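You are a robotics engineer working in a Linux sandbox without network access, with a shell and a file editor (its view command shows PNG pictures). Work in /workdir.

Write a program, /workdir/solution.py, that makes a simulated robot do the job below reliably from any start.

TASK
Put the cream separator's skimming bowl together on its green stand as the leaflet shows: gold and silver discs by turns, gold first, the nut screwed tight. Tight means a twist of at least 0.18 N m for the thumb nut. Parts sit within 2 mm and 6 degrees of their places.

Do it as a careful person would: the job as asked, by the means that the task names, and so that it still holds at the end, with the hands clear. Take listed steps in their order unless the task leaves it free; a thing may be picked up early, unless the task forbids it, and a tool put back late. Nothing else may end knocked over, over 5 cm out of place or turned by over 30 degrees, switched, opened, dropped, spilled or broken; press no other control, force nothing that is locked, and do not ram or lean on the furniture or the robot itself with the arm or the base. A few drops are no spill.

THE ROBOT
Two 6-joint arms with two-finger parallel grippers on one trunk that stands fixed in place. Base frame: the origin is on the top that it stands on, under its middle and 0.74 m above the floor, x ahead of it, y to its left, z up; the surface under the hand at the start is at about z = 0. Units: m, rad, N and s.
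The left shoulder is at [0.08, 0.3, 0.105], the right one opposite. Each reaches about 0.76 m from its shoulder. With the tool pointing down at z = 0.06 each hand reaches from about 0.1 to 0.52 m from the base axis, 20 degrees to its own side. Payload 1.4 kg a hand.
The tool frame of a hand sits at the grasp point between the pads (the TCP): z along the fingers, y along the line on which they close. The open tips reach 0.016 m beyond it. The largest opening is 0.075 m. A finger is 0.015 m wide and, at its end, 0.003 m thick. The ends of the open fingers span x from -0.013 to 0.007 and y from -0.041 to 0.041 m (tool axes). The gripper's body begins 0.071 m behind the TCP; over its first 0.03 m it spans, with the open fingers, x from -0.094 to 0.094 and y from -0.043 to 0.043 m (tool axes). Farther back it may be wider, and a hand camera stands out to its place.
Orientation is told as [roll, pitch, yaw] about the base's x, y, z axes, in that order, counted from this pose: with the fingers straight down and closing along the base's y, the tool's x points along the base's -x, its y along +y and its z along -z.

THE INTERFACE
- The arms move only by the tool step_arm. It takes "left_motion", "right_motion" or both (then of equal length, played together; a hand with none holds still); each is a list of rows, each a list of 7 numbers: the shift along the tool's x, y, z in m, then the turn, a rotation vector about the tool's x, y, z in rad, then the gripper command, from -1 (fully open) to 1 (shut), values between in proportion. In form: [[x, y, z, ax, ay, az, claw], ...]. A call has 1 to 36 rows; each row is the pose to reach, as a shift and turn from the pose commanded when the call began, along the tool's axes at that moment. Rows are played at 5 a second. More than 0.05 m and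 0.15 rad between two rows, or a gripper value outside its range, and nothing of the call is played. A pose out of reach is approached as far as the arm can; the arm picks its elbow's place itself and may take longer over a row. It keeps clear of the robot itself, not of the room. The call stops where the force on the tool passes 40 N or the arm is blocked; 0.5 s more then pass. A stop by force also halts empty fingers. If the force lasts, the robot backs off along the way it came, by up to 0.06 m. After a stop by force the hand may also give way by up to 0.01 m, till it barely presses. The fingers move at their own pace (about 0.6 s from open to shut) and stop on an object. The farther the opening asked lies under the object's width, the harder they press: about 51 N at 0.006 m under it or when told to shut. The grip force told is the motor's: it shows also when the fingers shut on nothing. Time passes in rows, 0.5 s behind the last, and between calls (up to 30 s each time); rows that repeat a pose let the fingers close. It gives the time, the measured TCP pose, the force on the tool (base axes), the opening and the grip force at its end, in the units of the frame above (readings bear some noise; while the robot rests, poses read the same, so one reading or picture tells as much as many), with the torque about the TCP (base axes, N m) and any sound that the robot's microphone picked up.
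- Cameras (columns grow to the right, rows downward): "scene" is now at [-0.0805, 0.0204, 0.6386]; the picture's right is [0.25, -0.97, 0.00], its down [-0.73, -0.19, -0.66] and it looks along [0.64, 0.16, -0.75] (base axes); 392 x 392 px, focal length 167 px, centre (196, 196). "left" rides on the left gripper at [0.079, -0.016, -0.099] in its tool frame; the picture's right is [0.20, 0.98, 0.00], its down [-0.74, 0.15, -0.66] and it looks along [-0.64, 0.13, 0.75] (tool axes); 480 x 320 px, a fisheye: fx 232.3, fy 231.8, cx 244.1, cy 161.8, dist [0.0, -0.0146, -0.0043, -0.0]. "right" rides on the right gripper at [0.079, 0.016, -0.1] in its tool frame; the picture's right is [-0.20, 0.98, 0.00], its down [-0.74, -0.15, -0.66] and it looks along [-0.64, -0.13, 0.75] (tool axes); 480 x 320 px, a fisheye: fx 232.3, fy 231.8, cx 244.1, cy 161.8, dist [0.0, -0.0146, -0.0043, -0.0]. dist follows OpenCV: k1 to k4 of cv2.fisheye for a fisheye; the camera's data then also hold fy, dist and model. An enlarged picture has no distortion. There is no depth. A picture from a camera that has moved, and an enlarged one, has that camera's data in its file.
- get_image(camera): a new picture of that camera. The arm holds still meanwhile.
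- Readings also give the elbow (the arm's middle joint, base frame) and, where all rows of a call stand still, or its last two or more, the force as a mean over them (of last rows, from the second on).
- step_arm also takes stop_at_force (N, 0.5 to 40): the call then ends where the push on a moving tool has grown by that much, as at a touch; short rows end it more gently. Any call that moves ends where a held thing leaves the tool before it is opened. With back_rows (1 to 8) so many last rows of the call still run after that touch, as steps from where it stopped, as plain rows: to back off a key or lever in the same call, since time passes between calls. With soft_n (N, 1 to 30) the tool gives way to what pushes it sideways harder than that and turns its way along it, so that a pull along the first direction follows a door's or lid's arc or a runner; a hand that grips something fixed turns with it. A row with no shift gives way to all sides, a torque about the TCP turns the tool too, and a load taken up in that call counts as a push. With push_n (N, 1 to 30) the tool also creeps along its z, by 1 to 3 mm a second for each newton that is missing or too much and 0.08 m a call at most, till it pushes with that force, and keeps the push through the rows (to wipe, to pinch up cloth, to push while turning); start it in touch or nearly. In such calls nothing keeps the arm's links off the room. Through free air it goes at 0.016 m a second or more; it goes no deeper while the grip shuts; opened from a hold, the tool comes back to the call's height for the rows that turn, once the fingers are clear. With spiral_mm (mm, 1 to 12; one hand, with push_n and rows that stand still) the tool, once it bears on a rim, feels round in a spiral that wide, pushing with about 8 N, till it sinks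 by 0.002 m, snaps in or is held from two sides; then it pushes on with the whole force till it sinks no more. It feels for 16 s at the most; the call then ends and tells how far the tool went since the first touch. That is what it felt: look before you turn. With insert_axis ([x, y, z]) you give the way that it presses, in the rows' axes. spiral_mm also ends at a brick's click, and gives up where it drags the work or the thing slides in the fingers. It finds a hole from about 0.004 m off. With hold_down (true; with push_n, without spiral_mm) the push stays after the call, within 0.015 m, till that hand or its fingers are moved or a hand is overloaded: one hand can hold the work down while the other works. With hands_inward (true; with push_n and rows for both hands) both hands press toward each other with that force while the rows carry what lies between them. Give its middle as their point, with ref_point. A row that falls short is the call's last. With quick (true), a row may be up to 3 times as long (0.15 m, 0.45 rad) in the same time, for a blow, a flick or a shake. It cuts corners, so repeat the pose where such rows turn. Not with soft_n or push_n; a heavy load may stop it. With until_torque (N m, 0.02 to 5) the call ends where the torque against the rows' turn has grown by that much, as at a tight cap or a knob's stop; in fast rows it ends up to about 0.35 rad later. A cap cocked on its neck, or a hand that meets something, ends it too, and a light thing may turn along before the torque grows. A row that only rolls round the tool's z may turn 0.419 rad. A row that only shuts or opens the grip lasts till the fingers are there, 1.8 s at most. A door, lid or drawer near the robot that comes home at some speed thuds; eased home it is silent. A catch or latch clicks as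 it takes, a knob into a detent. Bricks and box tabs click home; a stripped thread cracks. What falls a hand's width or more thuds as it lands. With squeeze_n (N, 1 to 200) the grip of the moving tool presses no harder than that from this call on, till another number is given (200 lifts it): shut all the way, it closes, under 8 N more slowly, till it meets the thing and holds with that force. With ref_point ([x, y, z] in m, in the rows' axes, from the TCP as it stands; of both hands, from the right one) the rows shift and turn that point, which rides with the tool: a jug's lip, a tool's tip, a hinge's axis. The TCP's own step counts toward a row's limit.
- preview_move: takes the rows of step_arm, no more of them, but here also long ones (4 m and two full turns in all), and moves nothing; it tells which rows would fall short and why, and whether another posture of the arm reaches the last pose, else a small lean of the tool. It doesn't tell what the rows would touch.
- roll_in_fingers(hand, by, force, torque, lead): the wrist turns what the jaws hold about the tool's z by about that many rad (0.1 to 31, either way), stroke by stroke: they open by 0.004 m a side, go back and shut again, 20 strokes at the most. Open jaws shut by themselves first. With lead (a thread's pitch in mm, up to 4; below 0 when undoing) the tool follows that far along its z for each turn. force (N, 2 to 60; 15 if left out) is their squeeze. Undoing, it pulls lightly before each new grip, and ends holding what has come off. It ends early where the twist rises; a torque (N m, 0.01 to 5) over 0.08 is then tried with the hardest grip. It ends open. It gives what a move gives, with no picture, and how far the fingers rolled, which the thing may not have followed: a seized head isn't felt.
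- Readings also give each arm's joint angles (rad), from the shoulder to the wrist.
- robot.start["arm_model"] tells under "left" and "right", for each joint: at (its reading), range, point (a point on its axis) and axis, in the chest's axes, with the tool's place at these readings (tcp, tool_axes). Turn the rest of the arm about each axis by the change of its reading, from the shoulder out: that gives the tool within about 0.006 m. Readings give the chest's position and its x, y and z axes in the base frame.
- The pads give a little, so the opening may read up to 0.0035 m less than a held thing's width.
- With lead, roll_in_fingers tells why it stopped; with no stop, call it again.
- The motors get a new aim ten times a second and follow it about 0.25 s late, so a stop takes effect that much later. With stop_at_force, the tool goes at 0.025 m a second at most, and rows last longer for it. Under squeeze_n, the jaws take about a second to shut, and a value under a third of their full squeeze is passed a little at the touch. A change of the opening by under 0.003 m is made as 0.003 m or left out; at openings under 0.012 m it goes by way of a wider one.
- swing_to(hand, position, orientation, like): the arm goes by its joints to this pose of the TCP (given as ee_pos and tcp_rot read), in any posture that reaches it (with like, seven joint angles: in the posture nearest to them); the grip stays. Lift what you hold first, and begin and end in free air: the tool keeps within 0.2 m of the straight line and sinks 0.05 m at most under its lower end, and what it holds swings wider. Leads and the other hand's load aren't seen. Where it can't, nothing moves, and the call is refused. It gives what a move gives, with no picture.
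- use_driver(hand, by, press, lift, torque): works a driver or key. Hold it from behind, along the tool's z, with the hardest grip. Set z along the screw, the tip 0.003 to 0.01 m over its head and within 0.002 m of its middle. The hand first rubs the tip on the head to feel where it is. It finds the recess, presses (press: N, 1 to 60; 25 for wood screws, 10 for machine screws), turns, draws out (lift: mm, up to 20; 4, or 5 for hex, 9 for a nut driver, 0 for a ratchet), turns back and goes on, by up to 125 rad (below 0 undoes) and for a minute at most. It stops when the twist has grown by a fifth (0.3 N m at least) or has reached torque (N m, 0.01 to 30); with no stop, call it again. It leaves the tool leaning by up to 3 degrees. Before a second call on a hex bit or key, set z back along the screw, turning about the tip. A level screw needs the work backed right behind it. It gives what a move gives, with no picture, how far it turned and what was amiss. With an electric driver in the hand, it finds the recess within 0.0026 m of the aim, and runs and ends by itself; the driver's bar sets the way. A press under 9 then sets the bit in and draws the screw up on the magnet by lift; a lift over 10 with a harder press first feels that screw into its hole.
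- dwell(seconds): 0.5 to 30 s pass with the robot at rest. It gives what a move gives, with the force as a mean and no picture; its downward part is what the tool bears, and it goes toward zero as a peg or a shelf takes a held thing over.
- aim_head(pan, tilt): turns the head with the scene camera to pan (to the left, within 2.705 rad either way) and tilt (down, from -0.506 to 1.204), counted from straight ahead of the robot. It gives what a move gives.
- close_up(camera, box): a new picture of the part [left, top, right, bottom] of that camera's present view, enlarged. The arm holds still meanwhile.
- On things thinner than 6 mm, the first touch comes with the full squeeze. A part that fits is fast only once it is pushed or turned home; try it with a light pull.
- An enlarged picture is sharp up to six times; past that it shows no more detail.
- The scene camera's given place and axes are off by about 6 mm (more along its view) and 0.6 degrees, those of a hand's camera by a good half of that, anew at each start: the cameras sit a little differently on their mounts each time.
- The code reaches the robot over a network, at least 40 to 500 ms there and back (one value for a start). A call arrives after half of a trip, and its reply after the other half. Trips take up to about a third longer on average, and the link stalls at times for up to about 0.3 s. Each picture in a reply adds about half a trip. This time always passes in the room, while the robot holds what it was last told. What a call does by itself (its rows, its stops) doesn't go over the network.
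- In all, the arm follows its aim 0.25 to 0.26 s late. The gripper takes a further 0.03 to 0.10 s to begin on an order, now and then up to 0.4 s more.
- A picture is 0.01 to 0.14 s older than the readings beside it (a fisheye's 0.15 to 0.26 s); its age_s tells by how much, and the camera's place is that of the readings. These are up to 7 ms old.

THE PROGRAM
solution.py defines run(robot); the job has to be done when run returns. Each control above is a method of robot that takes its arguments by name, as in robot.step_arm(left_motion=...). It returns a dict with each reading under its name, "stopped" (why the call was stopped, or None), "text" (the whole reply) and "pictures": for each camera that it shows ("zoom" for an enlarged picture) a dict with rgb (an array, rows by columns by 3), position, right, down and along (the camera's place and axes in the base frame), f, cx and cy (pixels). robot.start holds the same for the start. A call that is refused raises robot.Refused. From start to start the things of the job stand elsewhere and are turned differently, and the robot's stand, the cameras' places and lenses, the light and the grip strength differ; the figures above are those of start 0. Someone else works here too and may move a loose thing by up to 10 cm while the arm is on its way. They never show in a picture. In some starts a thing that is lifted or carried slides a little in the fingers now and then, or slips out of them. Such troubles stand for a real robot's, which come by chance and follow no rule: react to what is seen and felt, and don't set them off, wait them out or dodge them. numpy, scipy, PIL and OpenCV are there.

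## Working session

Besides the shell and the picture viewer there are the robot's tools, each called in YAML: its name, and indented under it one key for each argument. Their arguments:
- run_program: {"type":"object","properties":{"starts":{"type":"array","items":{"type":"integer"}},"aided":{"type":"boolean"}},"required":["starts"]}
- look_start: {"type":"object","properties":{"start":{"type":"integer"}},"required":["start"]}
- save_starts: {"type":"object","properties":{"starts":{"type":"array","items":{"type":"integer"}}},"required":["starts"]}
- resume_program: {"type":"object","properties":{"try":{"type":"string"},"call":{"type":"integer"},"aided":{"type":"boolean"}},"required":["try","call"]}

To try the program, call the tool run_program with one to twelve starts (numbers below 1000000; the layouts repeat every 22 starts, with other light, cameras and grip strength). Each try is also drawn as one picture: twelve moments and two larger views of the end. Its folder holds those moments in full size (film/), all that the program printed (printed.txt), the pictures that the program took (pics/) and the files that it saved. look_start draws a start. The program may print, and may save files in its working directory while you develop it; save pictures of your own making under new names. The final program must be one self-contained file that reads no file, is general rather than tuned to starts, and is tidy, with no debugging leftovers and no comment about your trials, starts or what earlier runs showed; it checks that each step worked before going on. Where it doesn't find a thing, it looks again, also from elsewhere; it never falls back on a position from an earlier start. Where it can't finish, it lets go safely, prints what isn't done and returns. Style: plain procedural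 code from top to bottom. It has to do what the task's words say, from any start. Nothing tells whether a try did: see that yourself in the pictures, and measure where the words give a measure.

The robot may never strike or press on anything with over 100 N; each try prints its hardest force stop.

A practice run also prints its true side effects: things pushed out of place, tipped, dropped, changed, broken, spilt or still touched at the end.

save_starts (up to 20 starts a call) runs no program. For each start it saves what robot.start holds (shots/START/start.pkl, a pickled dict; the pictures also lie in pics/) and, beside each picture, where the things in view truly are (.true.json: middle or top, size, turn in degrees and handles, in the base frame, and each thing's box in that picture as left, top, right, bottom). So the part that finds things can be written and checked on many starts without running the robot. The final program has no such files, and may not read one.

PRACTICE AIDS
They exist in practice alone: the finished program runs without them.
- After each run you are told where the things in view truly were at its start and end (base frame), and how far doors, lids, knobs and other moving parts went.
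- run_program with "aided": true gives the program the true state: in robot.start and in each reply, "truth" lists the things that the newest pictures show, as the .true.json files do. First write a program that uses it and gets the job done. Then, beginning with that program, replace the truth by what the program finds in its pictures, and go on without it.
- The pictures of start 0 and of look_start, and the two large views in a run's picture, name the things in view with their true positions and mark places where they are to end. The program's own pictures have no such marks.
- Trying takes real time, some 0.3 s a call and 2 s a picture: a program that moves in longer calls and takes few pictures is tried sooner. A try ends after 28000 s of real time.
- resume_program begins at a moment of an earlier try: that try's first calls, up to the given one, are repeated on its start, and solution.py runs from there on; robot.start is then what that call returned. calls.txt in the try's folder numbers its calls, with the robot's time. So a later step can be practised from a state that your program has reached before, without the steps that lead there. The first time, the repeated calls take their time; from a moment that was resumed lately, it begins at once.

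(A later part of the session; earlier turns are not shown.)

View /workdir/tmp/c.png

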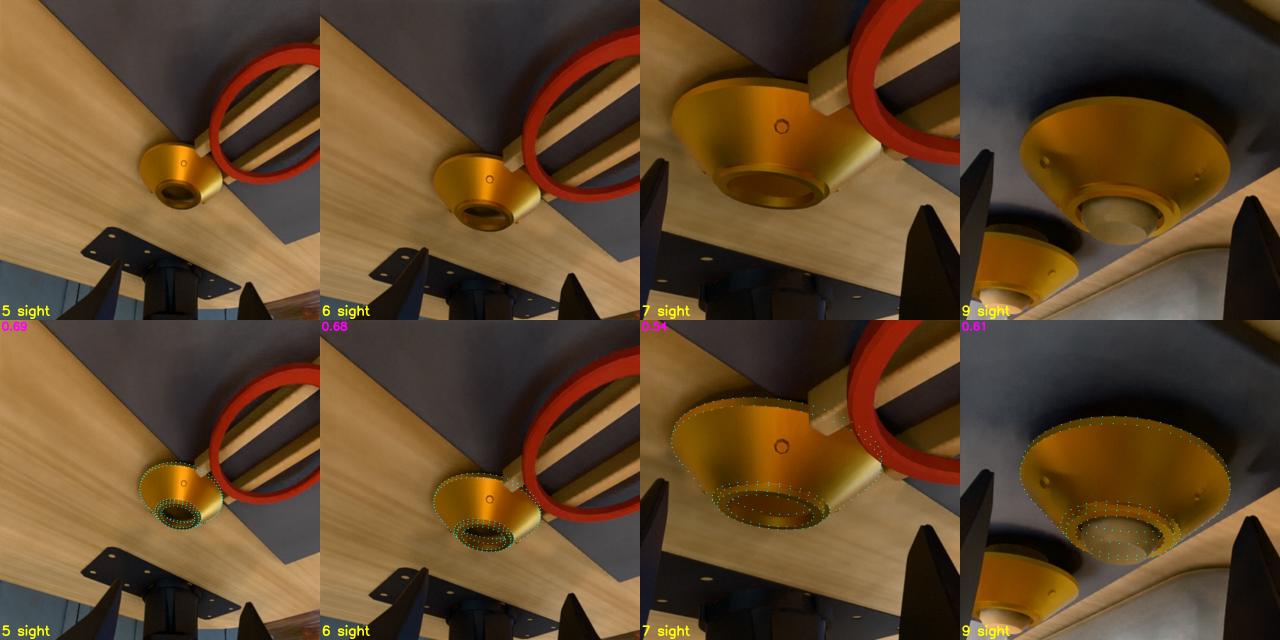

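```bash
cd /workdir && wc -l final.py && ls src && cat final.py | sed -n 1,420p
```

```text
1547 final.py
a_head.py
b_geom.py
c_vis.py
d_look.py
e_survey.py
f_plan.py
g_steps.py
h_run.py
"""Puts the cream separator's skimming bowl together on its stand.

Every part is a body of revolution. Its profile is laid on the edges in the pictures: in the head's to learn what
lies where, in a hand's to bring the fingers to a part and the part onto the spindle.
"""
import itertools
from contextlib import suppress

import cv2
import numpy as np
from scipy.ndimage import maximum_filter
from scipy.optimize import least_squares
from scipy.spatial import ConvexHull
from scipy.spatial.transform import Rotation

UP = np.array([0.0, 0.0, 1.0])

# The leaflet's steps: the kind of part, a disc's metal, and the height of the part's seat over the table.
DISC_SEATS = 0.044 + 0.00345 * np.arange(9)
STEPS = [("ring", None, 0.036), ("distributor", None, 0.041),
         *[("disc", metal, seat) for metal, seat in zip(("gold", "silver") * 4, DISC_SEATS)],
         ("divider", None, DISC_SEATS[8]), ("hood", None, 0.041), ("nut", None, 0.108)]

# Profiles from the foot upward: radius and height in mm, and how clearly that circle shows as an edge.
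PROFILES = {
    "disc": [(27, 0, 1), (27, 2, 1), (15, 14, .5), (13.5, 14, .5), (13.5, 15.6, .7), (11, 15.6, 1), (11, 12, .4),
             (15, 12, .5), (27, 0, 0)],
    "divider": [(27, 0, 1), (27, 2, 1), (15, 14, .5), (13.5, 14, .5), (13.5, 30, 1), (11, 30, 1), (11, 12, .4),
                (15, 12, .5), (27, 0, 0)],
    "distributor": [(0, 0, 0), (24.5, 0, .5), (24.5, 1.5, 1), (13.2, 13.2, .7), (13.2, 14.8, .7), (10.5, 14.8, .7),
                    (10.5, 53.9, 1), (8.4, 57.9, 1), (6.4, 57.9, 1), (6.4, 5, 0), (0, 5, 0)],
    "hood": [(0, 0, 0), (31.5, 0, 1), (31.5, 38, 1), (17.5, 52, 1), (17.5, 66, 1), (16.5, 67, 1), (6.5, 67, 1),
             (6.5, 40, 0), (0, 40, 0)],
    "nut": [(0, 0, 0), (13.2, 0, .3), (14.7, 1.5, .5), (14.7, 12.4, .5), (13.2, 14, 1), (6.15, 14, 1), (6.15, 1, 0),
            (0, 1, 0)],
    "ring": [(28.1, 0, 1), (31.2, 0, 1), (32, .8, 1), (32, 4.2, 1), (31.2, 5, .5), (28.1, 5, .5), (27.3, 4.2, 1),
             (27.3, .8, 1), (28.1, 0, 0)],
    "peg": [(0, 0, 0), (13, 0, 1), (13, 22, 1), (9.8, 22, .5), (9.8, 26, .3), (6.5, 30, 1), (0, 30, 0)],
    "stand": [(0, 31, 0), (36, 31, 1), (36, 44, 1), (33.2, 44, 1), (32.4, 36, .5), (26.4, 36, .5), (24.5, 41, 1),
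              (5.95, 41, 1), (5.95, 107, .3), (5.95, 118.2, 0), (4.9, 121, 1), (0, 121, 0)],
}
SPINDLE_TOP = 0.121
THREAD_TOP = 0.118
THREAD_PITCH = 0.00175
BOARD_TOP = 0.008

# The arms: which side each stands on, the wrist in the tool's frame, and the joints' ranges.
SIDE = {"left": 1, "right": -1}
WRIST = np.array([-0.044, 0, -0.1663])
LOWEST = np.array([-2.5, -1.536, 0.4, -1.536, -1.536, -2.059])
HIGHEST = np.array([2.5, 2.059, 3.054, 1.536, 1.536, 2.059])
FINGERS_DOWN = np.diag([-1.0, 1.0, -1.0])
WIDEST = 0.075
TRAVEL_HEIGHT = 0.16

# The flanks of the gripper in the tool's frame, and how far they and the camera keep from an arm's base; that gap
# grows each time the robot finds itself in its own way.
FLANKS = np.array([(0, -0.055, -0.05), (0, 0.055, -0.05)])
BASE_GAP = 0.09

# The wrist's joints follow later than the others and are led by this part of a row. A fine move ends by turning the
# joints through their play, always the same way: by a short drop, and by these angles, which leave the tips in place.
WRIST_LEAD = np.array([0, 0, 0, 0.45, 0.45, 0.45])
PLAY = np.array([0.012, 0, 0, 0, 0.035, 0.035])

# How far the joints come to rest short of their aim: as a rule, and at the most under a load.
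USUAL_LAG = np.array([0.001, 0, 0, -0.009, 0.007, 0.007])
MOST_LAG = np.array([0.025, 0.025, 0.03, 0.07, 0.03, 0.025])

# A finger in the tool's frame (mm): the outline of its tip as x, thickness, z, and its sections as z, x from, x to,
# thickness. The corner is the point of the tip that is lowest when the tool leans outward.
FINGERTIP = np.array([(-19.46, 0, 0), (-5.95, 0, 15.28), (-4.79, 0, 16), (5, 0, 16), (6.07, 1.87, 15.67),
                      (5.9, 2.82, 14.99), (5.7, 7.37, -10)])
FINGER = np.array([(16, -5, 6, 2.8), (8, -13, 6, 4.2), (0, -19.5, 6, 5.6), (-10, -28, 6, 8), (-20, -37, 6, 12),
                   (-30, -46, 6, 16), (-44, -58, 6, 22), (-58, -70, 6, 27)])
CORNER = np.array([0.0055, 0.0, 0.016])


class Trouble(Exception):
    """A step has not gone as it should; the text tells how."""


def require(condition, otherwise):
    if not condition:
        raise Trouble(otherwise)


# ---------------------------------------------------------------- geometry

def unit(v):
    return v / np.linalg.norm(v, axis=-1, keepdims=True)


def turn(rotvec):
    return Rotation.from_rotvec(rotvec).as_matrix()


def turn_about(index, angle):
    """A turn about the x, y or z axis."""
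    axes = np.eye(3)
    i, j = (index + 1) % 3, (index + 2) % 3
    axes[i, i] = axes[j, j] = np.cos(angle)
    axes[j, i], axes[i, j] = np.sin(angle), -np.sin(angle)
    return axes


def frame_about(axis, toward):
    """Axes whose z is axis and whose x points as nearly as possible along toward."""
    y = unit(np.cross(axis, toward))
    return np.column_stack([np.cross(y, axis), y, axis])


def make_pose(place, axes):
    pose = np.eye(4)
    pose[:3, :3], pose[:3, 3] = axes, place
    return pose


def shifted(pose, shift):
    return make_pose(pose[:3, 3] + shift, pose[:3, :3])


def step_between(start, end):
    """The shift and the turn from one pose to another, along the first one's axes."""
    step = np.linalg.inv(start) @ end
    return np.r_[step[:3, 3], Rotation.from_matrix(step[:3, :3]).as_rotvec()]


def carried(pose, points):
    return points @ pose[:3, :3].T + pose[:3, 3]


def make_body(kind, foot, axis=UP):
    return {"kind": kind, "shape": PROFILES[kind], "foot": np.array(foot, float), "axis": axis}


def moved(pose, body):
    return dict(body, foot=carried(pose, body["foot"]), axis=pose[:3, :3] @ body["axis"])


def tilt_of(body):
    return np.arccos(np.clip(body["axis"][2], -1, 1))


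def is_fallen(body):
    return tilt_of(body) > 0.4


def leaning(axis, tilt, count):
    """So many directions all round that lean from this axis by the tilt; only one where they all are the same."""
    angles = np.arange(count if np.sin(tilt) > 0.01 else 1) * 2 * np.pi / count
    return [frame_about(axis, [1, 0.01, 0]) @ turn_about(2, angle) @ turn_about(1, tilt) @ UP for angle in angles]


def surface_points(body, count=12):
    """Points on the circles of the body's profile."""
    angles = np.arange(count) * 2 * np.pi / count
    points = [(r * np.cos(a), r * np.sin(a), z) for r, z, weight in body["shape"] if weight > 0 for a in angles]
    return np.array(points) * 1e-3 @ frame_about(body["axis"], [1, 0.01, 0]).T + body["foot"]


# ---------------------------------------------------------------- the arms

def joints_for(hand, pose):
    """The six joint angles that put the tool at this pose; not numbers where it is too far away."""
    wrist = carried(pose, WRIST) - [0.06, 0.3 * SIDE[hand], 0.105]
    base = np.arctan2(wrist[1], wrist[0])
    axes = turn_about(2, -base) @ pose[:3, :3]
    pitch = np.arctan2(axes[0, 2], axes[2, 2]) % (2 * np.pi)
    far, high = np.hypot(wrist[0], wrist[1]) - 0.074 * np.sin(pitch) - 0.02, wrist[2] - 0.074 * np.cos(pitch)
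    cos = (far ** 2 + high ** 2 - 0.264 ** 2 - 0.2522 ** 2) / (2 * 0.264 * 0.2522)
    bend = np.arccos(cos) if abs(cos) <= 1 else np.nan
    shoulder = np.arctan2(far, high) - np.arctan2(0.2522 * np.sin(bend), 0.264 + 0.2522 * cos)
    return np.array([base, shoulder, bend + 0.24, pitch - shoulder - bend - 0.24, -np.arcsin(axes[1, 2]),
                     np.arctan2(axes[1, 0], axes[1, 1])])


def pose_at(hand, joints):
    base, shoulder, elbow, wrist, side, roll = joints
    angles = np.array([shoulder, shoulder + elbow - 0.24, shoulder + elbow + wrist])
    far, high = 0.02 + np.sin(angles) @ [0.264, 0.2522, 0.074], np.cos(angles) @ [0.264, 0.2522, 0.074]
    axes = turn_about(2, base) @ turn_about(1, angles[2]) @ turn_about(0, side) @ turn_about(2, roll)
    return make_pose([0.06 + far * np.cos(base), 0.3 * SIDE[hand] + far * np.sin(base), 0.105 + high] - axes @ WRIST, axes)


def tool_axes(yaw, lean):
    """The fingers leaning away from the camera's side, and closing along a level line."""
    return turn_about(2, yaw) @ turn_about(1, -lean) @ FINGERS_DOWN


def outward_yaw(arm, place):
    return np.arctan2(place[1] - 0.3 * SIDE[arm["hand"]], place[0] - 0.06)


def motor_joints(arm, pose):
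    return joints_for(arm["hand"], pose) - arm["offsets"]


def tool_pose(arm):
    """Where the tool is: the motors' reading, corrected by what the hand's camera has shown of their error."""
    return pose_at(arm["hand"], arm["joints"] + arm["offsets"])


def joint_room(arm, pose):
    """How far the joints stay from their ends, and the hand from the arms' bases; below zero out of reach."""
    joints, (x, y, z) = motor_joints(arm, pose), carried(pose, np.vstack([FLANKS, arm["mount"][:3, 3]])).T
    column = [x - 0.06, abs(y) - 0.3, np.maximum(0, z - 0.11)]
    plate = [x - 0.06, np.maximum(0, abs(abs(y) - 0.3) - 0.06), z]
    gap = np.linalg.norm([column, plate], axis=1).min()
    return min(np.nan_to_num(np.minimum(joints - LOWEST, HIGHEST - joints), nan=-1.0).min(), 5 * (gap - arm["base_gap"]))


def read_pose(reply, hand):
    return make_pose(reply[hand + "_ee_pos"], Rotation.from_euler("xyz", reply[hand + "_tcp_rot"]).as_matrix() @ FINGERS_DOWN)


def camera_pose(picture):
    return make_pose(picture["position"], np.column_stack([picture["right"], picture["down"], picture["along"]]))


def make_arm(robot, hand):
    pose, picture = read_pose(robot.start, hand), robot.start["pictures"][hand]
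    mount = np.linalg.inv(pose) @ camera_pose(picture)
    return {"hand": hand, "joints": joints_for(hand, pose), "aim": pose, "offsets": np.zeros(6), "sightings": [],
            "given_mount": mount, "mount": mount, "lens": (picture["f"], np.array([picture["cx"], picture["cy"]])),
            "lag": USUAL_LAG, "settled": False, "base_gap": BASE_GAP, "stand": None, "held": None,
            "opening": WIDEST, "width": robot.start[hand + "_gripper_width"], "force": 0.0, "torque": 0.0}


def small_steps(hand, path, stride):
    """The path through these joint angles, cut into steps that the tool can take in one row."""
    steps = [path[0]]
    for start, end in zip(path, path[1:]):
        for count in range(1, 100):
            leg = np.linspace(start, end, count + 1)
            sizes = np.array([step_between(pose_at(hand, a), pose_at(hand, b)) for a, b in zip(leg, leg[1:])])
            if np.linalg.norm(sizes[:, :3], axis=1).max() < stride and np.linalg.norm(sizes[:, 3:], axis=1).max() < 3 * stride:
                break
        steps += list(leg[1:])
    return np.array(steps)


def play_rows(robot, arm, path, **options):
    """Aims the motors at these joint angles, one after the other; tells whether a stop on torque ended that."""
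    hand, arm["settled"] = arm["hand"], False
    poses = [pose_at(hand, joints) for joints in path]
    while poses:
        # A call stays under half a turn, past which a rotation vector would flip over.
        steps = itertools.takewhile(lambda step: np.linalg.norm(step[3:]) < 3, (step_between(arm["aim"], pose) for pose in poses[:36]))
        rows = [[*step, 1 - 2 * arm["opening"] / WIDEST] for step in steps]
        try:
            reply = robot.step_arm(**{hand + "_motion": rows}, **options)
        except robot.Refused as refusal:
            raise Trouble(str(refusal)) from refusal
        arm["aim"], poses = poses[len(rows) - 1], poses[len(rows):]
        arm["joints"] = joints_for(hand, read_pose(reply, hand))
        arm["width"], arm["force"] = reply[hand + "_gripper_width"], reply[hand + "_gripper_force"]
        arm["torque"] = reply[hand + "_wrist_torque"][2]
        if reply["stopped"] or "out of reach" in reply["text"]:
            arm["aim"] = read_pose(reply, hand)
            arm["base_gap"] += 0.008 * ("would meet" in reply["text"])
            require("torque grew" in str(reply["stopped"]), reply["stopped"] or "a pose was out of reach")
            return True
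    return False


def move_joints(robot, arm, goals, stride=0.04, **options):
    require(np.isfinite(goals).all(), "a pose was out of reach")
    path = small_steps(arm["hand"], [joints_for(arm["hand"], arm["aim"])] + [goal + arm["lag"] for goal in goals], stride)
    path = np.vstack([path, path[-1], path[-1]])
    path[1:-1] = np.clip(path[1:-1] + WRIST_LEAD * (path[2:] - path[:-2]) / 2, LOWEST + 0.01, HIGHEST - 0.01)
    return play_rows(robot, arm, small_steps(arm["hand"], path[:-1], 0.147 if "quick" in options else 0.049)[1:], **options)


def move(robot, arm, poses, stride=0.04, **options):
    return move_joints(robot, arm, [motor_joints(arm, pose) for pose in poses], stride, **options)


def settle_at(robot, arm, goal, through=()):
    """Comes to rest at the goal, with every joint at the same end of its play as always."""
    above = motor_joints(arm, shifted(goal, 0.007 * UP)) - PLAY
    move_joints(robot, arm, [motor_joints(arm, pose) for pose in through] + [above, above] + [motor_joints(arm, goal)] * 2)
    arm["settled"] = True


def set_fingers(robot, arm, opening, **options):
    arm["opening"] = opening
    play_rows(robot, arm, [joints_for(arm["hand"], arm["aim"])], **options)


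def upright_line(start, end, step):
    """Poses that go straight up or down to the end from the start's height."""
    count = int(abs(end[2, 3] - start[2, 3]) / step) + 1
    return [shifted(end, UP * (start[2, 3] - end[2, 3]) * (1 - (k + 1) / count)) for k in range(count)]


def raised(arm, pose, height=TRAVEL_HEIGHT):
    """The pose lifted to this height and turned as little as it takes to reach it, by choice to lean outward."""
    across = -turn_about(2, outward_yaw(arm, pose[:3, 3]))[:, 1]
    ways = [across] + [0.5 * unit(np.array(way)) for way in itertools.product((-1, 0, 1), repeat=3) if any(way)]
    choices = []
    for angle, way in itertools.product(np.arange(0, 1.2, 0.03), ways):
        high = make_pose([*pose[:2, 3], max(height, pose[2, 3])], turn(angle * way) @ pose[:3, :3])
        choices.append((min(joint_room(arm, high), joint_room(arm, shifted(high, 0.008 * UP))), high))
        if choices[-1][0] > 0.04:
            break
    return max(choices, key=lambda choice: choice[0])[1]


def travel(robot, arm, goal, height=TRAVEL_HEIGHT):
    """Goes to the goal over the top of everything on the table."""
    here, arm["lag"] = tool_pose(arm), USUAL_LAG
    poses = [raised(arm, here, height)] if here[2, 3] < height - 0.01 else []
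    poses += [raised(arm, goal, height)] if goal[2, 3] < height - 0.01 else []
    settle_at(robot, arm, goal, poses)


def rise(robot, arm, by):
    here = tool_pose(arm)
    move(robot, arm, [raised(arm, here, pose[2, 3]) for pose in upright_line(here, shifted(here, UP * by), 0.014)])


def park(robot, arm):
    """Takes the arm aside, out of the head's view and of the other arm's way."""
    rest = make_pose([0.24, 0.5 * SIDE[arm["hand"]], 0.2], tool_axes(0.85 * SIDE[arm["hand"]], 0.2))
    if np.linalg.norm(tool_pose(arm)[:3, 3] - rest[:3, 3]) > 0.04:
        travel(robot, arm, raised(arm, rest))


# ---------------------------------------------------------------- laying a profile on a picture

BORDER = 80


def hidden_by(body, points, eye):
    """Which points the body hides from the eye."""
    axes = frame_about(body["axis"], eye - body["foot"])
    p = (points - body["foot"]) @ axes * 1e3
    d = unit((eye - points) @ axes)
    shape = np.array(body["shape"])
    (r0, z0), (r1, z1) = shape[:-1, :2].T, shape[1:, :2].T
    nr, nz = z1 - z0, r0 - r1
    k = nr * r0 + nz * z0 - nz * p[:, 2:]
    m = nz * d[:, 2:]
    a = nr ** 2 * (d[:, :1] ** 2 + d[:, 1:2] ** 2) - m * m
    b = nr ** 2 * (p[:, :1] * d[:, :1] + p[:, 1:2] * d[:, 1:2]) + k * m
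    c = nr ** 2 * (p[:, :1] ** 2 + p[:, 1:2] ** 2) - k * k
    square = np.where(nr == 0, 0.0, b * b - a * c)
    hidden = np.zeros(len(points), bool)
    for sign in (-1, 1):
        t = (-b + sign * np.sqrt(np.abs(square))) / (a + 1e-12)
        r = np.hypot(p[:, :1] + t * d[:, :1], p[:, 1:2] + t * d[:, 1:2])
        along = ((r - r0) * (r1 - r0) + (p[:, 2:] + t * d[:, 2:] - z0) * nr) / (nr ** 2 + nz ** 2)
        hidden |= ((square >= 0) & (t > 0.4) & (along >= 0) & (along <= 1) & ((k - m * t) * nr >= 0)).any(axis=1)
    return hidden


def outline(body, eye, spacing=2.0):
    """The body's visible edges: points, their directions, weights and places in the profile."""
    axes = frame_about(body["axis"], eye - body["foot"])
    far, _, high = (eye - body["foot"]) @ axes * 1e3
    shape = np.array(body["shape"], float)
    rows = []
    for i, (r, z, weight) in enumerate(shape):
        if weight > 0:
            n = max(12, int(2 * np.pi * r / spacing))
            a = (np.arange(n) + 0.5) * 2 * np.pi / n
            rows.append(np.column_stack([r * np.cos(a), r * np.sin(a), 0 * a + z, -np.sin(a), np.cos(a), 0 * a, 0 * a + weight, 0 * a + i]))
    for i, ((r0, z0, _), (r1, z1, _)) in enumerate(zip(shape, shape[1:])):
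        if not z1 > z0:
            continue
        n = int(np.hypot(r1 - r0, z1 - z0) / spacing)
        cos = (r0 - (r0 - r1) * (high - z0) / (z1 - z0)) / max(far, 1e-6)
        if abs(cos) < 1 and n > 0:
            s = (np.arange(n) + 0.5) / n
            r = r0 + s * (r1 - r0) + 0.01
            for sin in (np.sqrt(1 - cos * cos), -np.sqrt(1 - cos * cos)):
                way = unit(np.array([(r1 - r0) * cos, (r1 - r0) * sin, z1 - z0]))
                rows.append(np.column_stack([r * cos, r * sin, z0 + s * (z1 - z0), np.tile(way, (n, 1)), 0 * s + 1, i + s]))
    rows = np.vstack(rows)
    points = rows[:, :3] @ axes.T * 1e-3 + body["foot"]
    seen = ~hidden_by(body, points, eye)
    return points[seen], rows[seen, 3:6] @ axes.T, rows[seen, 6], rows[seen, 7]


def make_view(pic, camera):
    """A close-up with its camera's place, made ready for edge searches."""
    tone = np.sqrt(pic["rgb"].astype(np.float32) / 255 + 0.01)
    return {"rgb": pic["rgb"], "tone": cv2.GaussianBlur(tone, (0, 0), 0.7), "f": pic["f"],
            "centre": np.array([pic["cx"], pic["cy"]]) - 0.5, "eye": camera[:3, 3], "axes": camera[:3, :3],
            "free": np.ones(tone.shape[:2], bool), "maps": {}}


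def project(view, points):
    v = (points - view["eye"]) @ view["axes"]
    return v[..., :2] / np.maximum(v[..., 2:], 1e-3) * view["f"] + view["centre"]


def edges_in_view(view, body, others=(), spacing=2.0):
    points, ways, weights, places = outline(body, view["eye"], spacing)
    pixels = project(view, points)
    keep = ((pixels > 3) & (pixels < np.array(view["free"].shape[::-1]) - 4)).all(axis=1)
    keep[keep] = view["free"][pixels[keep, 1].astype(int), pixels[keep, 0].astype(int)]
    for other in others:
        keep &= ~hidden_by(other, points, view["eye"])
    points, pixels = points[keep], pixels[keep]
    tangents = unit(project(view, points + 1e-4 * ways[keep]) - pixels)
    return points, pixels, tangents[:, ::-1] * [1, -1], weights[keep], places[keep]


def edge_peaks(view, pixels, normals, reach):
    """Offsets and strengths of the picture's edges along each normal."""
    steps = np.arange(-reach - 2, reach + 3, dtype=np.float32)
    line = pixels[:, None] + steps[:, None] * normals[:, None]
    side = normals[:, None, ::-1] * [1, -1]
    tone = sum(cv2.remap(view["tone"], (line + s * side).astype(np.float32), None, cv2.INTER_LINEAR, borderMode=cv2.BORDER_REPLICATE)
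               for s in (-2, 0, 2)) / 3
    slope = np.linalg.norm(tone[:, 2:] - tone[:, :-2], axis=2)
    before, here, after = slope[:, :-2], slope[:, 1:-1], slope[:, 2:]
    peak = (here > before) & (here >= after)
```

```bash
cd /workdir && cat final.py | sed -n 420,800p
```

```text
    peak = (here > before) & (here >= after)
    offsets = steps[2:-2] + np.where(peak, 0.5 * (before - after) / np.minimum(before - 2 * here + after, -1e-9), 0)
    return offsets, peak * here ** 2 / (here ** 2 + 0.04 ** 2)


def pixel_slopes(view, points, normals):
    """How far each edge moves along its normal (pixels) for each metre that its point moves."""
    v = (points - view["eye"]) @ view["axes"]
    g = np.column_stack([normals, -(normals * v[:, :2]).sum(axis=1) / v[:, 2]]) * view["f"] / v[:, 2:]
    return g @ view["axes"].T


def fit_body(view, body, others=(), blur=6.0, shift=0.02, tilt=0.15, spacing=2.0):
    """The pose near the given one that lays the body's edges on the picture's, with a score from 0 to 1."""
    first, body = body, dict(body, score=0.0)
    prior = np.diag([shift ** -2] * 3 + [tilt ** -2] * 3)
    for sigma in (blur, blur / 2.5, 1.2):
        points, pixels, normals, weights, _ = edges_in_view(view, body, others, spacing)
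        if len(points) < 20:
            return body
        offsets, strengths = edge_peaks(view, pixels, normals, int(2.5 * sigma) + 2)
        g = pixel_slopes(view, points, normals)
        slopes = np.hstack([g, np.cross(points - body["foot"], g)])
        gone = np.r_[body["foot"] - first["foot"], np.cross(first["axis"], body["axis"])]
        step = np.zeros(6)
        for s in sigma * np.array([1, 1, 0.85, 0.7, 0.6, 0.6]):
            match = strengths * np.exp(-0.5 * ((offsets - (slopes @ step)[:, None]) / s) ** 2)
            share = match * (weights / (match.sum(axis=1) + 0.15))[:, None] / (8 * s * s)
            info = slopes.T @ (slopes * share.sum(axis=1)[:, None]) + prior
            step = np.linalg.solve(info, slopes.T @ (share * offsets).sum(axis=1) - prior @ gone)
        body["foot"] = body["foot"] + step[:3]
        body["axis"] = turn(step[3:]) @ body["axis"]
    match = strengths * np.exp(-0.5 * ((offsets - (slopes @ step)[:, None]) / 1.0) ** 2)
    body["score"] = float(weights @ match.max(axis=1) / weights.sum())
    return body


def direction_maps(view, shrink):
    """For eight directions, how much each pixel of the shrunk picture looks like an edge across it; with a border.

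    Where the view names an earlier one, only the edges count that this did not have."""
    if shrink not in view["maps"]:
        small = cv2.resize(view["tone"], None, fx=1 / shrink, fy=1 / shrink, interpolation=cv2.INTER_AREA)
        gx, gy = cv2.Sobel(small, cv2.CV_32F, 1, 0) / 4, cv2.Sobel(small, cv2.CV_32F, 0, 1) / 4
        xx, xy, yy = (gx * gx).sum(axis=2), (gx * gy).sum(axis=2), (gy * gy).sum(axis=2)
        maps = []
        for a in np.arange(8) * np.pi / 8:
            across = np.cos(a) ** 2 * xx + np.sin(2 * a) * xy + np.sin(a) ** 2 * yy
            maps.append(cv2.GaussianBlur((across / (xx + yy + 1e-9)) ** 3 * across / (across + 0.06 ** 2), (0, 0), 0.7))
        view["maps"][shrink] = np.pad(np.array(maps, np.float32), ((0, 0), (BORDER, BORDER + 1), (BORDER, BORDER + 1)))
        if "earlier" in view:
            view["maps"][shrink] = (view["maps"][shrink] - maximum_filter(direction_maps(view["earlier"], shrink), (1, 5, 5))).clip(0)
    return view["maps"][shrink]


def likely_shifts(view, body, others, reach, count):
    """The best few guesses of the body's pose, shifted across the view by up to reach."""
    depth = (body["foot"] - view["eye"]) @ view["axes"][:, 2]
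    scale = view["f"] / depth
    shrink = max(1, int(round(scale * 0.0011)))
    n = min(BORDER, int(reach * scale / shrink) + 1)
    maps = direction_maps(view, shrink)[:, BORDER - n:, BORDER - n:]
    _, pixels, normals, weights, _ = edges_in_view(view, body, others, 3.0)
    bins = np.round(np.arctan2(normals[:, 1], normals[:, 0]) * 8 / np.pi).astype(int) % 8
    total = np.zeros((2 * n + 1, 2 * n + 1), np.float32)
    for (u, v), k, weight in zip(((pixels + 0.5) / shrink).astype(int), bins, weights):
        total += weight * maps[k, v:v + 2 * n + 1, u:u + 2 * n + 1]
    rows, cols = np.nonzero(total == cv2.dilate(total, np.ones((5, 5), np.uint8)))
    best = np.argsort(-total[rows, cols])[:count]
    return [dict(body, foot=body["foot"] + view["axes"][:, :2] @ [cols[i] - n, rows[i] - n] * shrink / scale,
                 rough=total[rows[i], cols[i]] / max(weights.sum(), 1)) for i in best]


# ---------------------------------------------------------------- looking with a hand's camera

ANY_TILT = (0.0, 0.1, 0.2)


def finger_points(width):
    """For each finger and each of its sections, the section's corners in the tool's frame."""
    return np.array([[[(x, side * (width * 500 + out), z) for x in (x0, x1) for out in (0, thick)]
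                      for z, x0, x1, thick in FINGER] for side in (-1, 1)]) * 1e-3


def close_up(robot, arm, points, margin):
    """An enlarged picture from the hand's camera that takes in these points."""
    camera, (f, centre) = tool_pose(arm) @ arm["mount"], arm["lens"]
    rays = unit((points - camera[:3, 3]) @ camera[:3, :3])
    pixels = unit(rays[:, :2]) * np.arccos(rays[:, 2:]) * f + centre
    low = np.clip(pixels.min(axis=0) - margin, 0, [440, 280])
    high = np.clip(pixels.max(axis=0) + margin, low + 40, [480, 320])
    picture = robot.close_up(camera=arm["hand"], box=[int(n) for n in (*low, *high)])["pictures"]["zoom"]
    arm["joints"] = joints_for(arm["hand"], camera_pose(picture) @ np.linalg.inv(arm["given_mount"]))
    if arm["settled"]:
        lag = np.clip(joints_for(arm["hand"], arm["aim"]) - arm["joints"], -MOST_LAG, MOST_LAG)
        arm["lag"], arm["settled"] = 0.4 * arm["lag"] + 0.6 * lag, False
    return picture


def look(robot, arm, bodies, margin=12):
    """A view of these bodies, with the fingers masked out."""
    picture = close_up(robot, arm, np.vstack([surface_points(body) for body in bodies]), margin)
    tool = tool_pose(arm)
    view = make_view(picture, tool @ arm["mount"])
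    free = np.ones(view["free"].shape, np.uint8)
    for sections in project(view, carried(tool, finger_points(arm["width"]))):
        for pair in zip(sections, sections[1:]):
            hull = cv2.convexHull(np.clip(np.vstack(pair), -5000, 5000).astype(np.int32))
            cv2.fillConvexPoly(free, hull, 0)
    view["free"] = cv2.erode(free, np.ones((7, 7), np.uint8)) > 0
    return view


def find_fingertips(robot, arm):
    """How far from their given place the hand's camera sees the open fingertips; None if it does not see them."""
    points, ways = [], []
    for side in (-1, 1):
        tip = FINGERTIP * [1e-3, side * 1e-3, 1e-3] + [0, side * WIDEST / 2, 0]
        for a, b in zip(tip, tip[1:]):
            count = max(2, int(np.linalg.norm(b - a) / 0.0008))
            points += [a + (b - a) * (k + 0.5) / count for k in range(count)]
            ways += [unit(b - a)] * count
    points, ways = np.array(points), np.array(ways)
    view = make_view(close_up(robot, arm, carried(tool_pose(arm), points), 18), arm["given_mount"])
    sight = frame_about(unit(points.mean(axis=0) - view["eye"]), [1, 0, 0])
    fits = []
    for shift in np.array(list(itertools.product(range(-4, 5), range(-4, 5), range(-6, 7, 2)))) * 0.0022 @ sight.T:
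        for sigma in (14, 10, 7, 4, 2.5, 1.2, 1.2):
            pixels = project(view, points + shift)
            normals = unit(project(view, points + shift + 1e-4 * ways) - pixels)[:, ::-1] * [1, -1]
            offsets, strengths = edge_peaks(view, pixels, normals, int(2.5 * sigma) + 2)
            slopes = pixel_slopes(view, points + shift, normals)
            match = strengths * np.exp(-0.5 * (offsets / sigma) ** 2)
            share = match / (match.sum(axis=1, keepdims=True) + 0.15) / (8 * sigma ** 2)
            info = slopes.T @ (slopes * share.sum(axis=1, keepdims=True)) + np.eye(3) / 0.005 ** 2
            shift = shift + np.linalg.solve(info, slopes.T @ (share * offsets).sum(axis=1))
        fits.append((match.max(axis=1).mean(), shift))
    score, shift = max(fits, key=lambda fit: fit[0])
    return shift if score > 0.72 else None


def calibrate_camera(robot, arm):
    """Corrects the camera's place on the hand, once it has seen the fingertips alike against two backgrounds."""
    shifts = [find_fingertips(robot, arm)]
    for x, y in ((0.25, 0.25), (0.3, 0.12), (0.36, 0.22), (0.24, 0.14)):
        place = np.array([x, y * SIDE[arm["hand"]], 0.17])
        travel(robot, arm, raised(arm, make_pose(place, tool_axes(outward_yaw(arm, place) / 2, 0.1))))
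        shifts = [shift for shift in shifts + [find_fingertips(robot, arm)] if shift is not None]
        agreeing = [shift for shift in shifts if np.linalg.norm(shift - shifts[-1]) < 0.0015]
        if len(agreeing) > 1:
            shifts = agreeing
            break
    if shifts:
        arm["mount"] = shifted(arm["given_mount"], -np.median(shifts, axis=0))


def best_fit(fits):
    return max(fits, key=lambda fit: fit.get("score", 0.0))


def refine_body(view, body, others=(), shift=0.02, tilt=0.15):
    """Fits again from a little higher and lower, as two edges close together are easily mistaken for each other."""
    return best_fit([fit_body(view, dict(body, foot=body["foot"] + body["axis"] * rise), others, 2.5, shift, tilt)
                     for rise in (-0.001, 0, 0.001)])


def find_body(view, body, others=(), reach=0.01, tilts=(0.0,), tilt=0.15):
    """The best fit of the body within reach of where it is thought to be."""
    fits = []
    for depth in np.arange(-int(reach / 0.013), int(reach / 0.013) + 1) * 0.012:
        for axis in [axis for lean in tilts for axis in leaning(body["axis"], lean, 4)]:
            guess = dict(body, foot=body["foot"] + unit(body["foot"] - view["eye"]) * depth, axis=axis)
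            fits += [fit_body(view, start, others, blur, tilt=tilt)
                     for start in likely_shifts(view, guess, others, reach, 2) for blur in (4.0, 9.0)]
    return refine_body(view, best_fit(fits or [body]), others, tilt=tilt)


def find_nearby(view, body, others):
    """Finds a body whose pose is well known; where it does not fit there, searches farther."""
    found = find_body(view, body, others, 0.006)
    return found if found["score"] > 0.62 else best_fit([found, find_body(view, body, others, 0.015, ANY_TILT)])


def learn_offsets(arm, body, known):
    """Corrects the joints' readings by a sighting of a thing that stands still, and gives the thing's new pose.

    known holds the thing's place as the head saw it, and its height if it stands upright on something."""
    hand, seen = arm["hand"], moved(np.linalg.inv(tool_pose(arm)), body)
    arm["sightings"].append((arm["joints"], seen, known))

    def misfit(offsets):
        errors, places = [offsets / 0.03], {}
        for joints, sighting, thing in arm["sightings"][-30:]:
            world = moved(pose_at(hand, joints + offsets), sighting)
            places.setdefault(thing[:2], []).append(world["foot"][:2])
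            if thing[2] is not None:
                errors += [world["axis"][:2] / 0.012, [(world["foot"][2] - thing[2]) / 0.001]]
        for place, found in places.items():
            errors += [(found - np.mean(found, axis=0)).ravel() / 0.001, (np.mean(found, axis=0) - place) / 0.008]
        return np.concatenate(errors)

    arm["offsets"] = least_squares(misfit, arm["offsets"], loss="soft_l1", f_scale=2.0, x_scale=0.03, max_nfev=6).x
    return moved(tool_pose(arm), seen)


# ---------------------------------------------------------------- surveying the table

TABLE_MIDDLE = np.array([0.33, 0.0, 0.0])
SURVEY_FOCUS = 750.0

# The map of the table: its corner, the size of a cell, and the place of every cell.
MAP_CORNER, MAP_CELL = np.array([0.05, -0.6]), 0.002
MAP_PLACES = np.stack(np.mgrid[0:300, 0:600], axis=-1) * MAP_CELL + MAP_CORNER

# The boards with their pegs and with the rails that the ring lies on, and the stand's plate.
BOARDS = [{"size": (0.27, 0.25, BOARD_TOP), "pegs": [(x, 0.086) for x in (-0.09, 0, 0.09)], "rails": [(-0.09, -0.016), (-0.09, 0.008)]},
          {"size": (0.27, 0.18, BOARD_TOP), "pegs": [(x, y) for x in (-0.09, 0, 0.09) for y in (-0.045, 0.045)], "rails": []}]
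RAIL_SIZE = (0.085, 0.006, 0.017)
PLATE_SIZE = (0.15, 0.11, 0.01)
ON_PEG = 0.018

# The leaflet on its prop, as seen from the middle of its lower edge, and the height taken for other big things.
LEAFLET = np.array([(x, y, z) for x, z in ((0, 0), (0.15, 0.26), (0.15, 0)) for y in (-0.21, 0.21)])
WALL_HEIGHT = 0.08

# The tilts, in degrees, of a part that stands level or with one side on a board, and of one that has fallen over.
STANDING_TILTS = (0, 13)
FALLEN_TILTS = {"ring": (), "distributor": (105,), "disc": (180,), "divider": (116, 180), "hood": (90, 180), "nut": (90,)}

# How well a profile has to fit to be taken for a part; the small and the plain ones fit other things too.
LEAST_SCORE = {"ring": 0.63, "distributor": 0.55, "disc": 0.56, "divider": 0.68, "hood": 0.6, "nut": 0.7}


def head_view(robot, target):
    """Six close-ups from the head about the target, joined into one view."""
    first = robot.start["pictures"]["scene"]
    way = target - first["position"]
    robot.aim_head(pan=float(np.arctan2(way[1], way[0])), tilt=float(min(1.2, np.arctan2(-way[2], np.hypot(way[0], way[1])))))
    half, u, v = int(0.26 * first["f"]), int(first["cx"]), int(first["cy"])
    centre = np.round(np.array([3 * half, 2 * half]) * SURVEY_FOCUS / first["f"]) - 4
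    rgb = np.zeros((int(2 * centre[1]), int(2 * centre[0]), 3), np.uint8)
    for left, top in itertools.product((u - 3 * half, u - half, u + half), (v - 2 * half, v)):
        box = [left - 1, top - 1, left + 2 * half + 1, top + 2 * half + 1]
        tile = robot.close_up(camera="scene", box=box)["pictures"]["zoom"]
        scale = SURVEY_FOCUS / tile["f"]
        shift = centre - 0.5 - scale * (np.array([tile["cx"], tile["cy"]]) - 0.5)
        cv2.warpAffine(tile["rgb"], np.c_[np.eye(2) * scale, shift], rgb.shape[1::-1], rgb, cv2.INTER_LINEAR, cv2.BORDER_TRANSPARENT)
    return make_view({"rgb": rgb, "f": SURVEY_FOCUS, "cx": centre[0], "cy": centre[1]}, camera_pose(tile))


def table_map(view, image, height):
    """The image as it would look from straight above, were everything in it at this height."""
    pixels = project(view, np.dstack([MAP_PLACES, np.full(MAP_PLACES.shape[:2], height)]))
    return cv2.remap(image, pixels.astype(np.float32), None, cv2.INTER_LINEAR)


def colour_masks(view):
    """How pale each pixel is, and whether it is dark grey, green, or patterned beside the table's wood."""
    rgb = cv2.GaussianBlur(view["rgb"], (0, 0), 1.5).astype(np.float32) + 4
    middle = table_map(view, rgb, 0.0)[30:250, 100:500].reshape(-1, 3)
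    middle = middle[middle[:, 0] > 0]
    wood = np.median(middle[middle[:, 2] / middle[:, 0] < np.percentile(middle[:, 2] / middle[:, 0], 40)], axis=0)
    red, green, blue = (rgb / wood).transpose(2, 0, 1)
    is_green = (green > 1.25 * red) & (green ** 2 > 1.25 * red * blue)
    is_dark = (blue > 1.35 * red) & (green < 0.8) & ~is_green
    contrast = np.linalg.norm(cv2.morphologyEx(view["tone"], cv2.MORPH_GRADIENT, np.ones((3, 3))), axis=2)
    is_patterned = cv2.blur((contrast > max(0.08, 2 * np.median(contrast))).astype(np.float32), (21, 21)) > 0.6
    return [mask.astype(np.float32) for mask in (rgb[..., 2] / rgb[..., 0], is_dark, is_green, is_patterned)]


def find_block(mask, size, yaws):
    """The rectangle of this size whose edge best follows the mask's edge on the map."""
    cells, fits = np.round(np.array(size[1::-1]) / MAP_CELL / 2).astype(int) * 2, []
    for yaw in yaws:
        turning = cv2.getRotationMatrix2D((299.5, 149.5), np.degrees(-yaw), 1) + [[0, 0, 0], [0, 0, 150]]
        turned = cv2.warpAffine(mask, turning, (600, 600))
        inner, whole, outer = (cv2.boxFilter(turned, -1, tuple(int(n) for n in cells + more), normalize=False) for more in (-12, 0, 12))
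        _, score, _, at = cv2.minMaxLoc((2 * whole - inner - outer) / (12 * cells.sum()))
        middle = (cv2.invertAffineTransform(turning) @ [at[0] - 0.5, at[1] - 0.5, 1])[::-1] * MAP_CELL + MAP_CORNER
        fits.append({"middle": middle, "yaw": yaw, "size": np.array(size), "score": score})
    return best_fit(fits)


def beyond(block, places):
    """How far these places lie outside the block's outline; below zero inside it."""
    local = (places - block["middle"]) @ turn_about(2, block["yaw"])[:2, :2]
    return (np.abs(local) - block["size"][:2] / 2).max(axis=-1)


def block_pose(block, height):
    return make_pose([*block["middle"], height], turn_about(2, block["yaw"]))


def find_leaflet(pale, stand):
    """The leaflet's corners, by the long line behind the stand where the wood ends; an empty list if there is none."""
    step = np.clip((pale - np.roll(pale, 15, axis=0)) / 0.25, 0, 1) * (MAP_PLACES[..., 0] > stand["foot"][0] + 0.04)
    strip = find_block(step, (0.03, 0.42, 0), np.radians(np.arange(-20, 21)))
    return [carried(block_pose(strip, 0), LEAFLET - [0.015, 0, 0])] * bool(strip["score"] > 0.25)


def find_furnishings(view, placed):
    """The boards with their pegs and rails, the stand, the leaflet, and how far each cell of the map is from the
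    big things round about; None unless the boards and the stand are seen."""
    pale, dark, green, patterned = (table_map(view, mask, BOARD_TOP) for mask in colour_masks(view))
    scene = {"blocks": [], "pegs": []}
    for board in BOARDS:
        block = find_block(dark, board["size"], np.radians(np.arange(-30, 31)))
        dark[beyond(block, MAP_PLACES) < 0.004] = 0
        pose = block_pose(block, BOARD_TOP)
        scene["pegs"] += [make_body("peg", carried(pose, np.array([*peg, 0]))) for peg in board["pegs"]]
        scene["blocks"] += [block] + [dict(block, middle=carried(pose, np.array([*rail, 0]))[:2], size=np.array(RAIL_SIZE))
                                      for rail in board["rails"]]
    plate = find_block(green, PLATE_SIZE, np.radians(np.arange(0, 180, 3)))
    stand = find_body(view, assembly(make_body("stand", [*plate["middle"], 0]), placed), (), 0.01, tilt=0.01)
    scene["blocks"].append(plate)
    scene["stand"] = make_body("stand", on_level(view, stand, 0.0)["foot"])
    known = np.min([beyond(block, MAP_PLACES) for block in scene["blocks"]], axis=0) < 0.006
    bare = ~known & (np.abs(MAP_PLACES - TABLE_MIDDLE[:2]) < [0.15, 0.3]).all(axis=-1)
    pale = np.where(known, 0, pale - np.percentile(pale[bare], 80) + green / 2)
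    scene["walls"] = find_leaflet(pale, scene["stand"])
    square = np.ones((33, 33), np.uint8)
    white, whitish, rug = (cv2.morphologyEx(mask.astype(np.uint8), cv2.MORPH_OPEN, square)
                           for mask in (pale > 0.21, pale > 0.13, patterned > 0.5))
    big = cv2.dilate(white, square, iterations=2) & whitish | rug
    for wall in scene["walls"]:
        cv2.fillConvexPoly(big, cv2.convexHull(np.round((wall[:, :2] - MAP_CORNER) / MAP_CELL)[:, ::-1].astype(np.int32)), 1)
    scene["room"] = np.minimum(cv2.distanceTransform(1 - big, cv2.DIST_L2, 5) * MAP_CELL, 1)
    return scene if min(block["score"] for block in scene["blocks"]) > 0.35 else None


def room_at(scene, places):
    cells = np.clip(np.round((places[..., :2] - MAP_CORNER) / MAP_CELL).astype(int), 0, np.array(MAP_PLACES.shape[:2]) - 1)
    return scene["room"][cells[..., 0], cells[..., 1]]


def on_level(view, body, height):
    """The body moved along the line of sight to this height."""
    ray = body["foot"] - view["eye"]
    return dict(body, foot=view["eye"] + ray * (height - view["eye"][2]) / ray[2])


def radius_of(body):
    return max(r for r, _, _ in PROFILES[body["kind"]]) * 1e-3


def height_of(kind):
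    return max(z for _, z, _ in PROFILES[kind]) * 1e-3


def middle_of(body):
    return body["foot"] + body["axis"] * height_of(body["kind"]) / 2


def apart(one, other):
    return np.linalg.norm(one["foot"][:2] - other["foot"][:2])


def ground_at(scene, places):
    return np.max([(beyond(block, places[..., :2]) < 0) * block["size"][2] for block in scene["blocks"]], axis=0)


def resting(scene, part):
    """The part at the height at which it rests on a peg, on the rails, on a board, on an edge or on the table."""
    place, radius = part["foot"][:2], radius_of(part)
    if is_fallen(part):
        points = surface_points(part, 24)
        return dict(part, foot=part["foot"] + UP * (ground_at(scene, points) - points[:, 2]).max())
    if part["kind"] in ("disc", "divider") and any(apart(peg, part) < 0.015 for peg in scene["pegs"]):
        return dict(part, foot=np.array([*place, ON_PEG]), axis=UP)
    angles = np.arange(72) * np.pi / 36
    ground = ground_at(scene, place + (radius - 0.002) * np.c_[np.cos(angles), np.sin(angles)])
    if tilt_of(part) > 0.08 and ground.max() > ground.min():
        return dict(part, foot=np.array([*place, ground.min() + radius * np.sin(tilt_of(part))]))
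    return dict(part, foot=np.array([*place, ground.max()]), axis=UP)


def in_picture(view, body):
    """The share of the body that lies within the picture."""
    pixels = project(view, surface_points(body))
    return np.mean(((pixels > 0) & (pixels < view["free"].shape[::-1])).all(axis=1))
```

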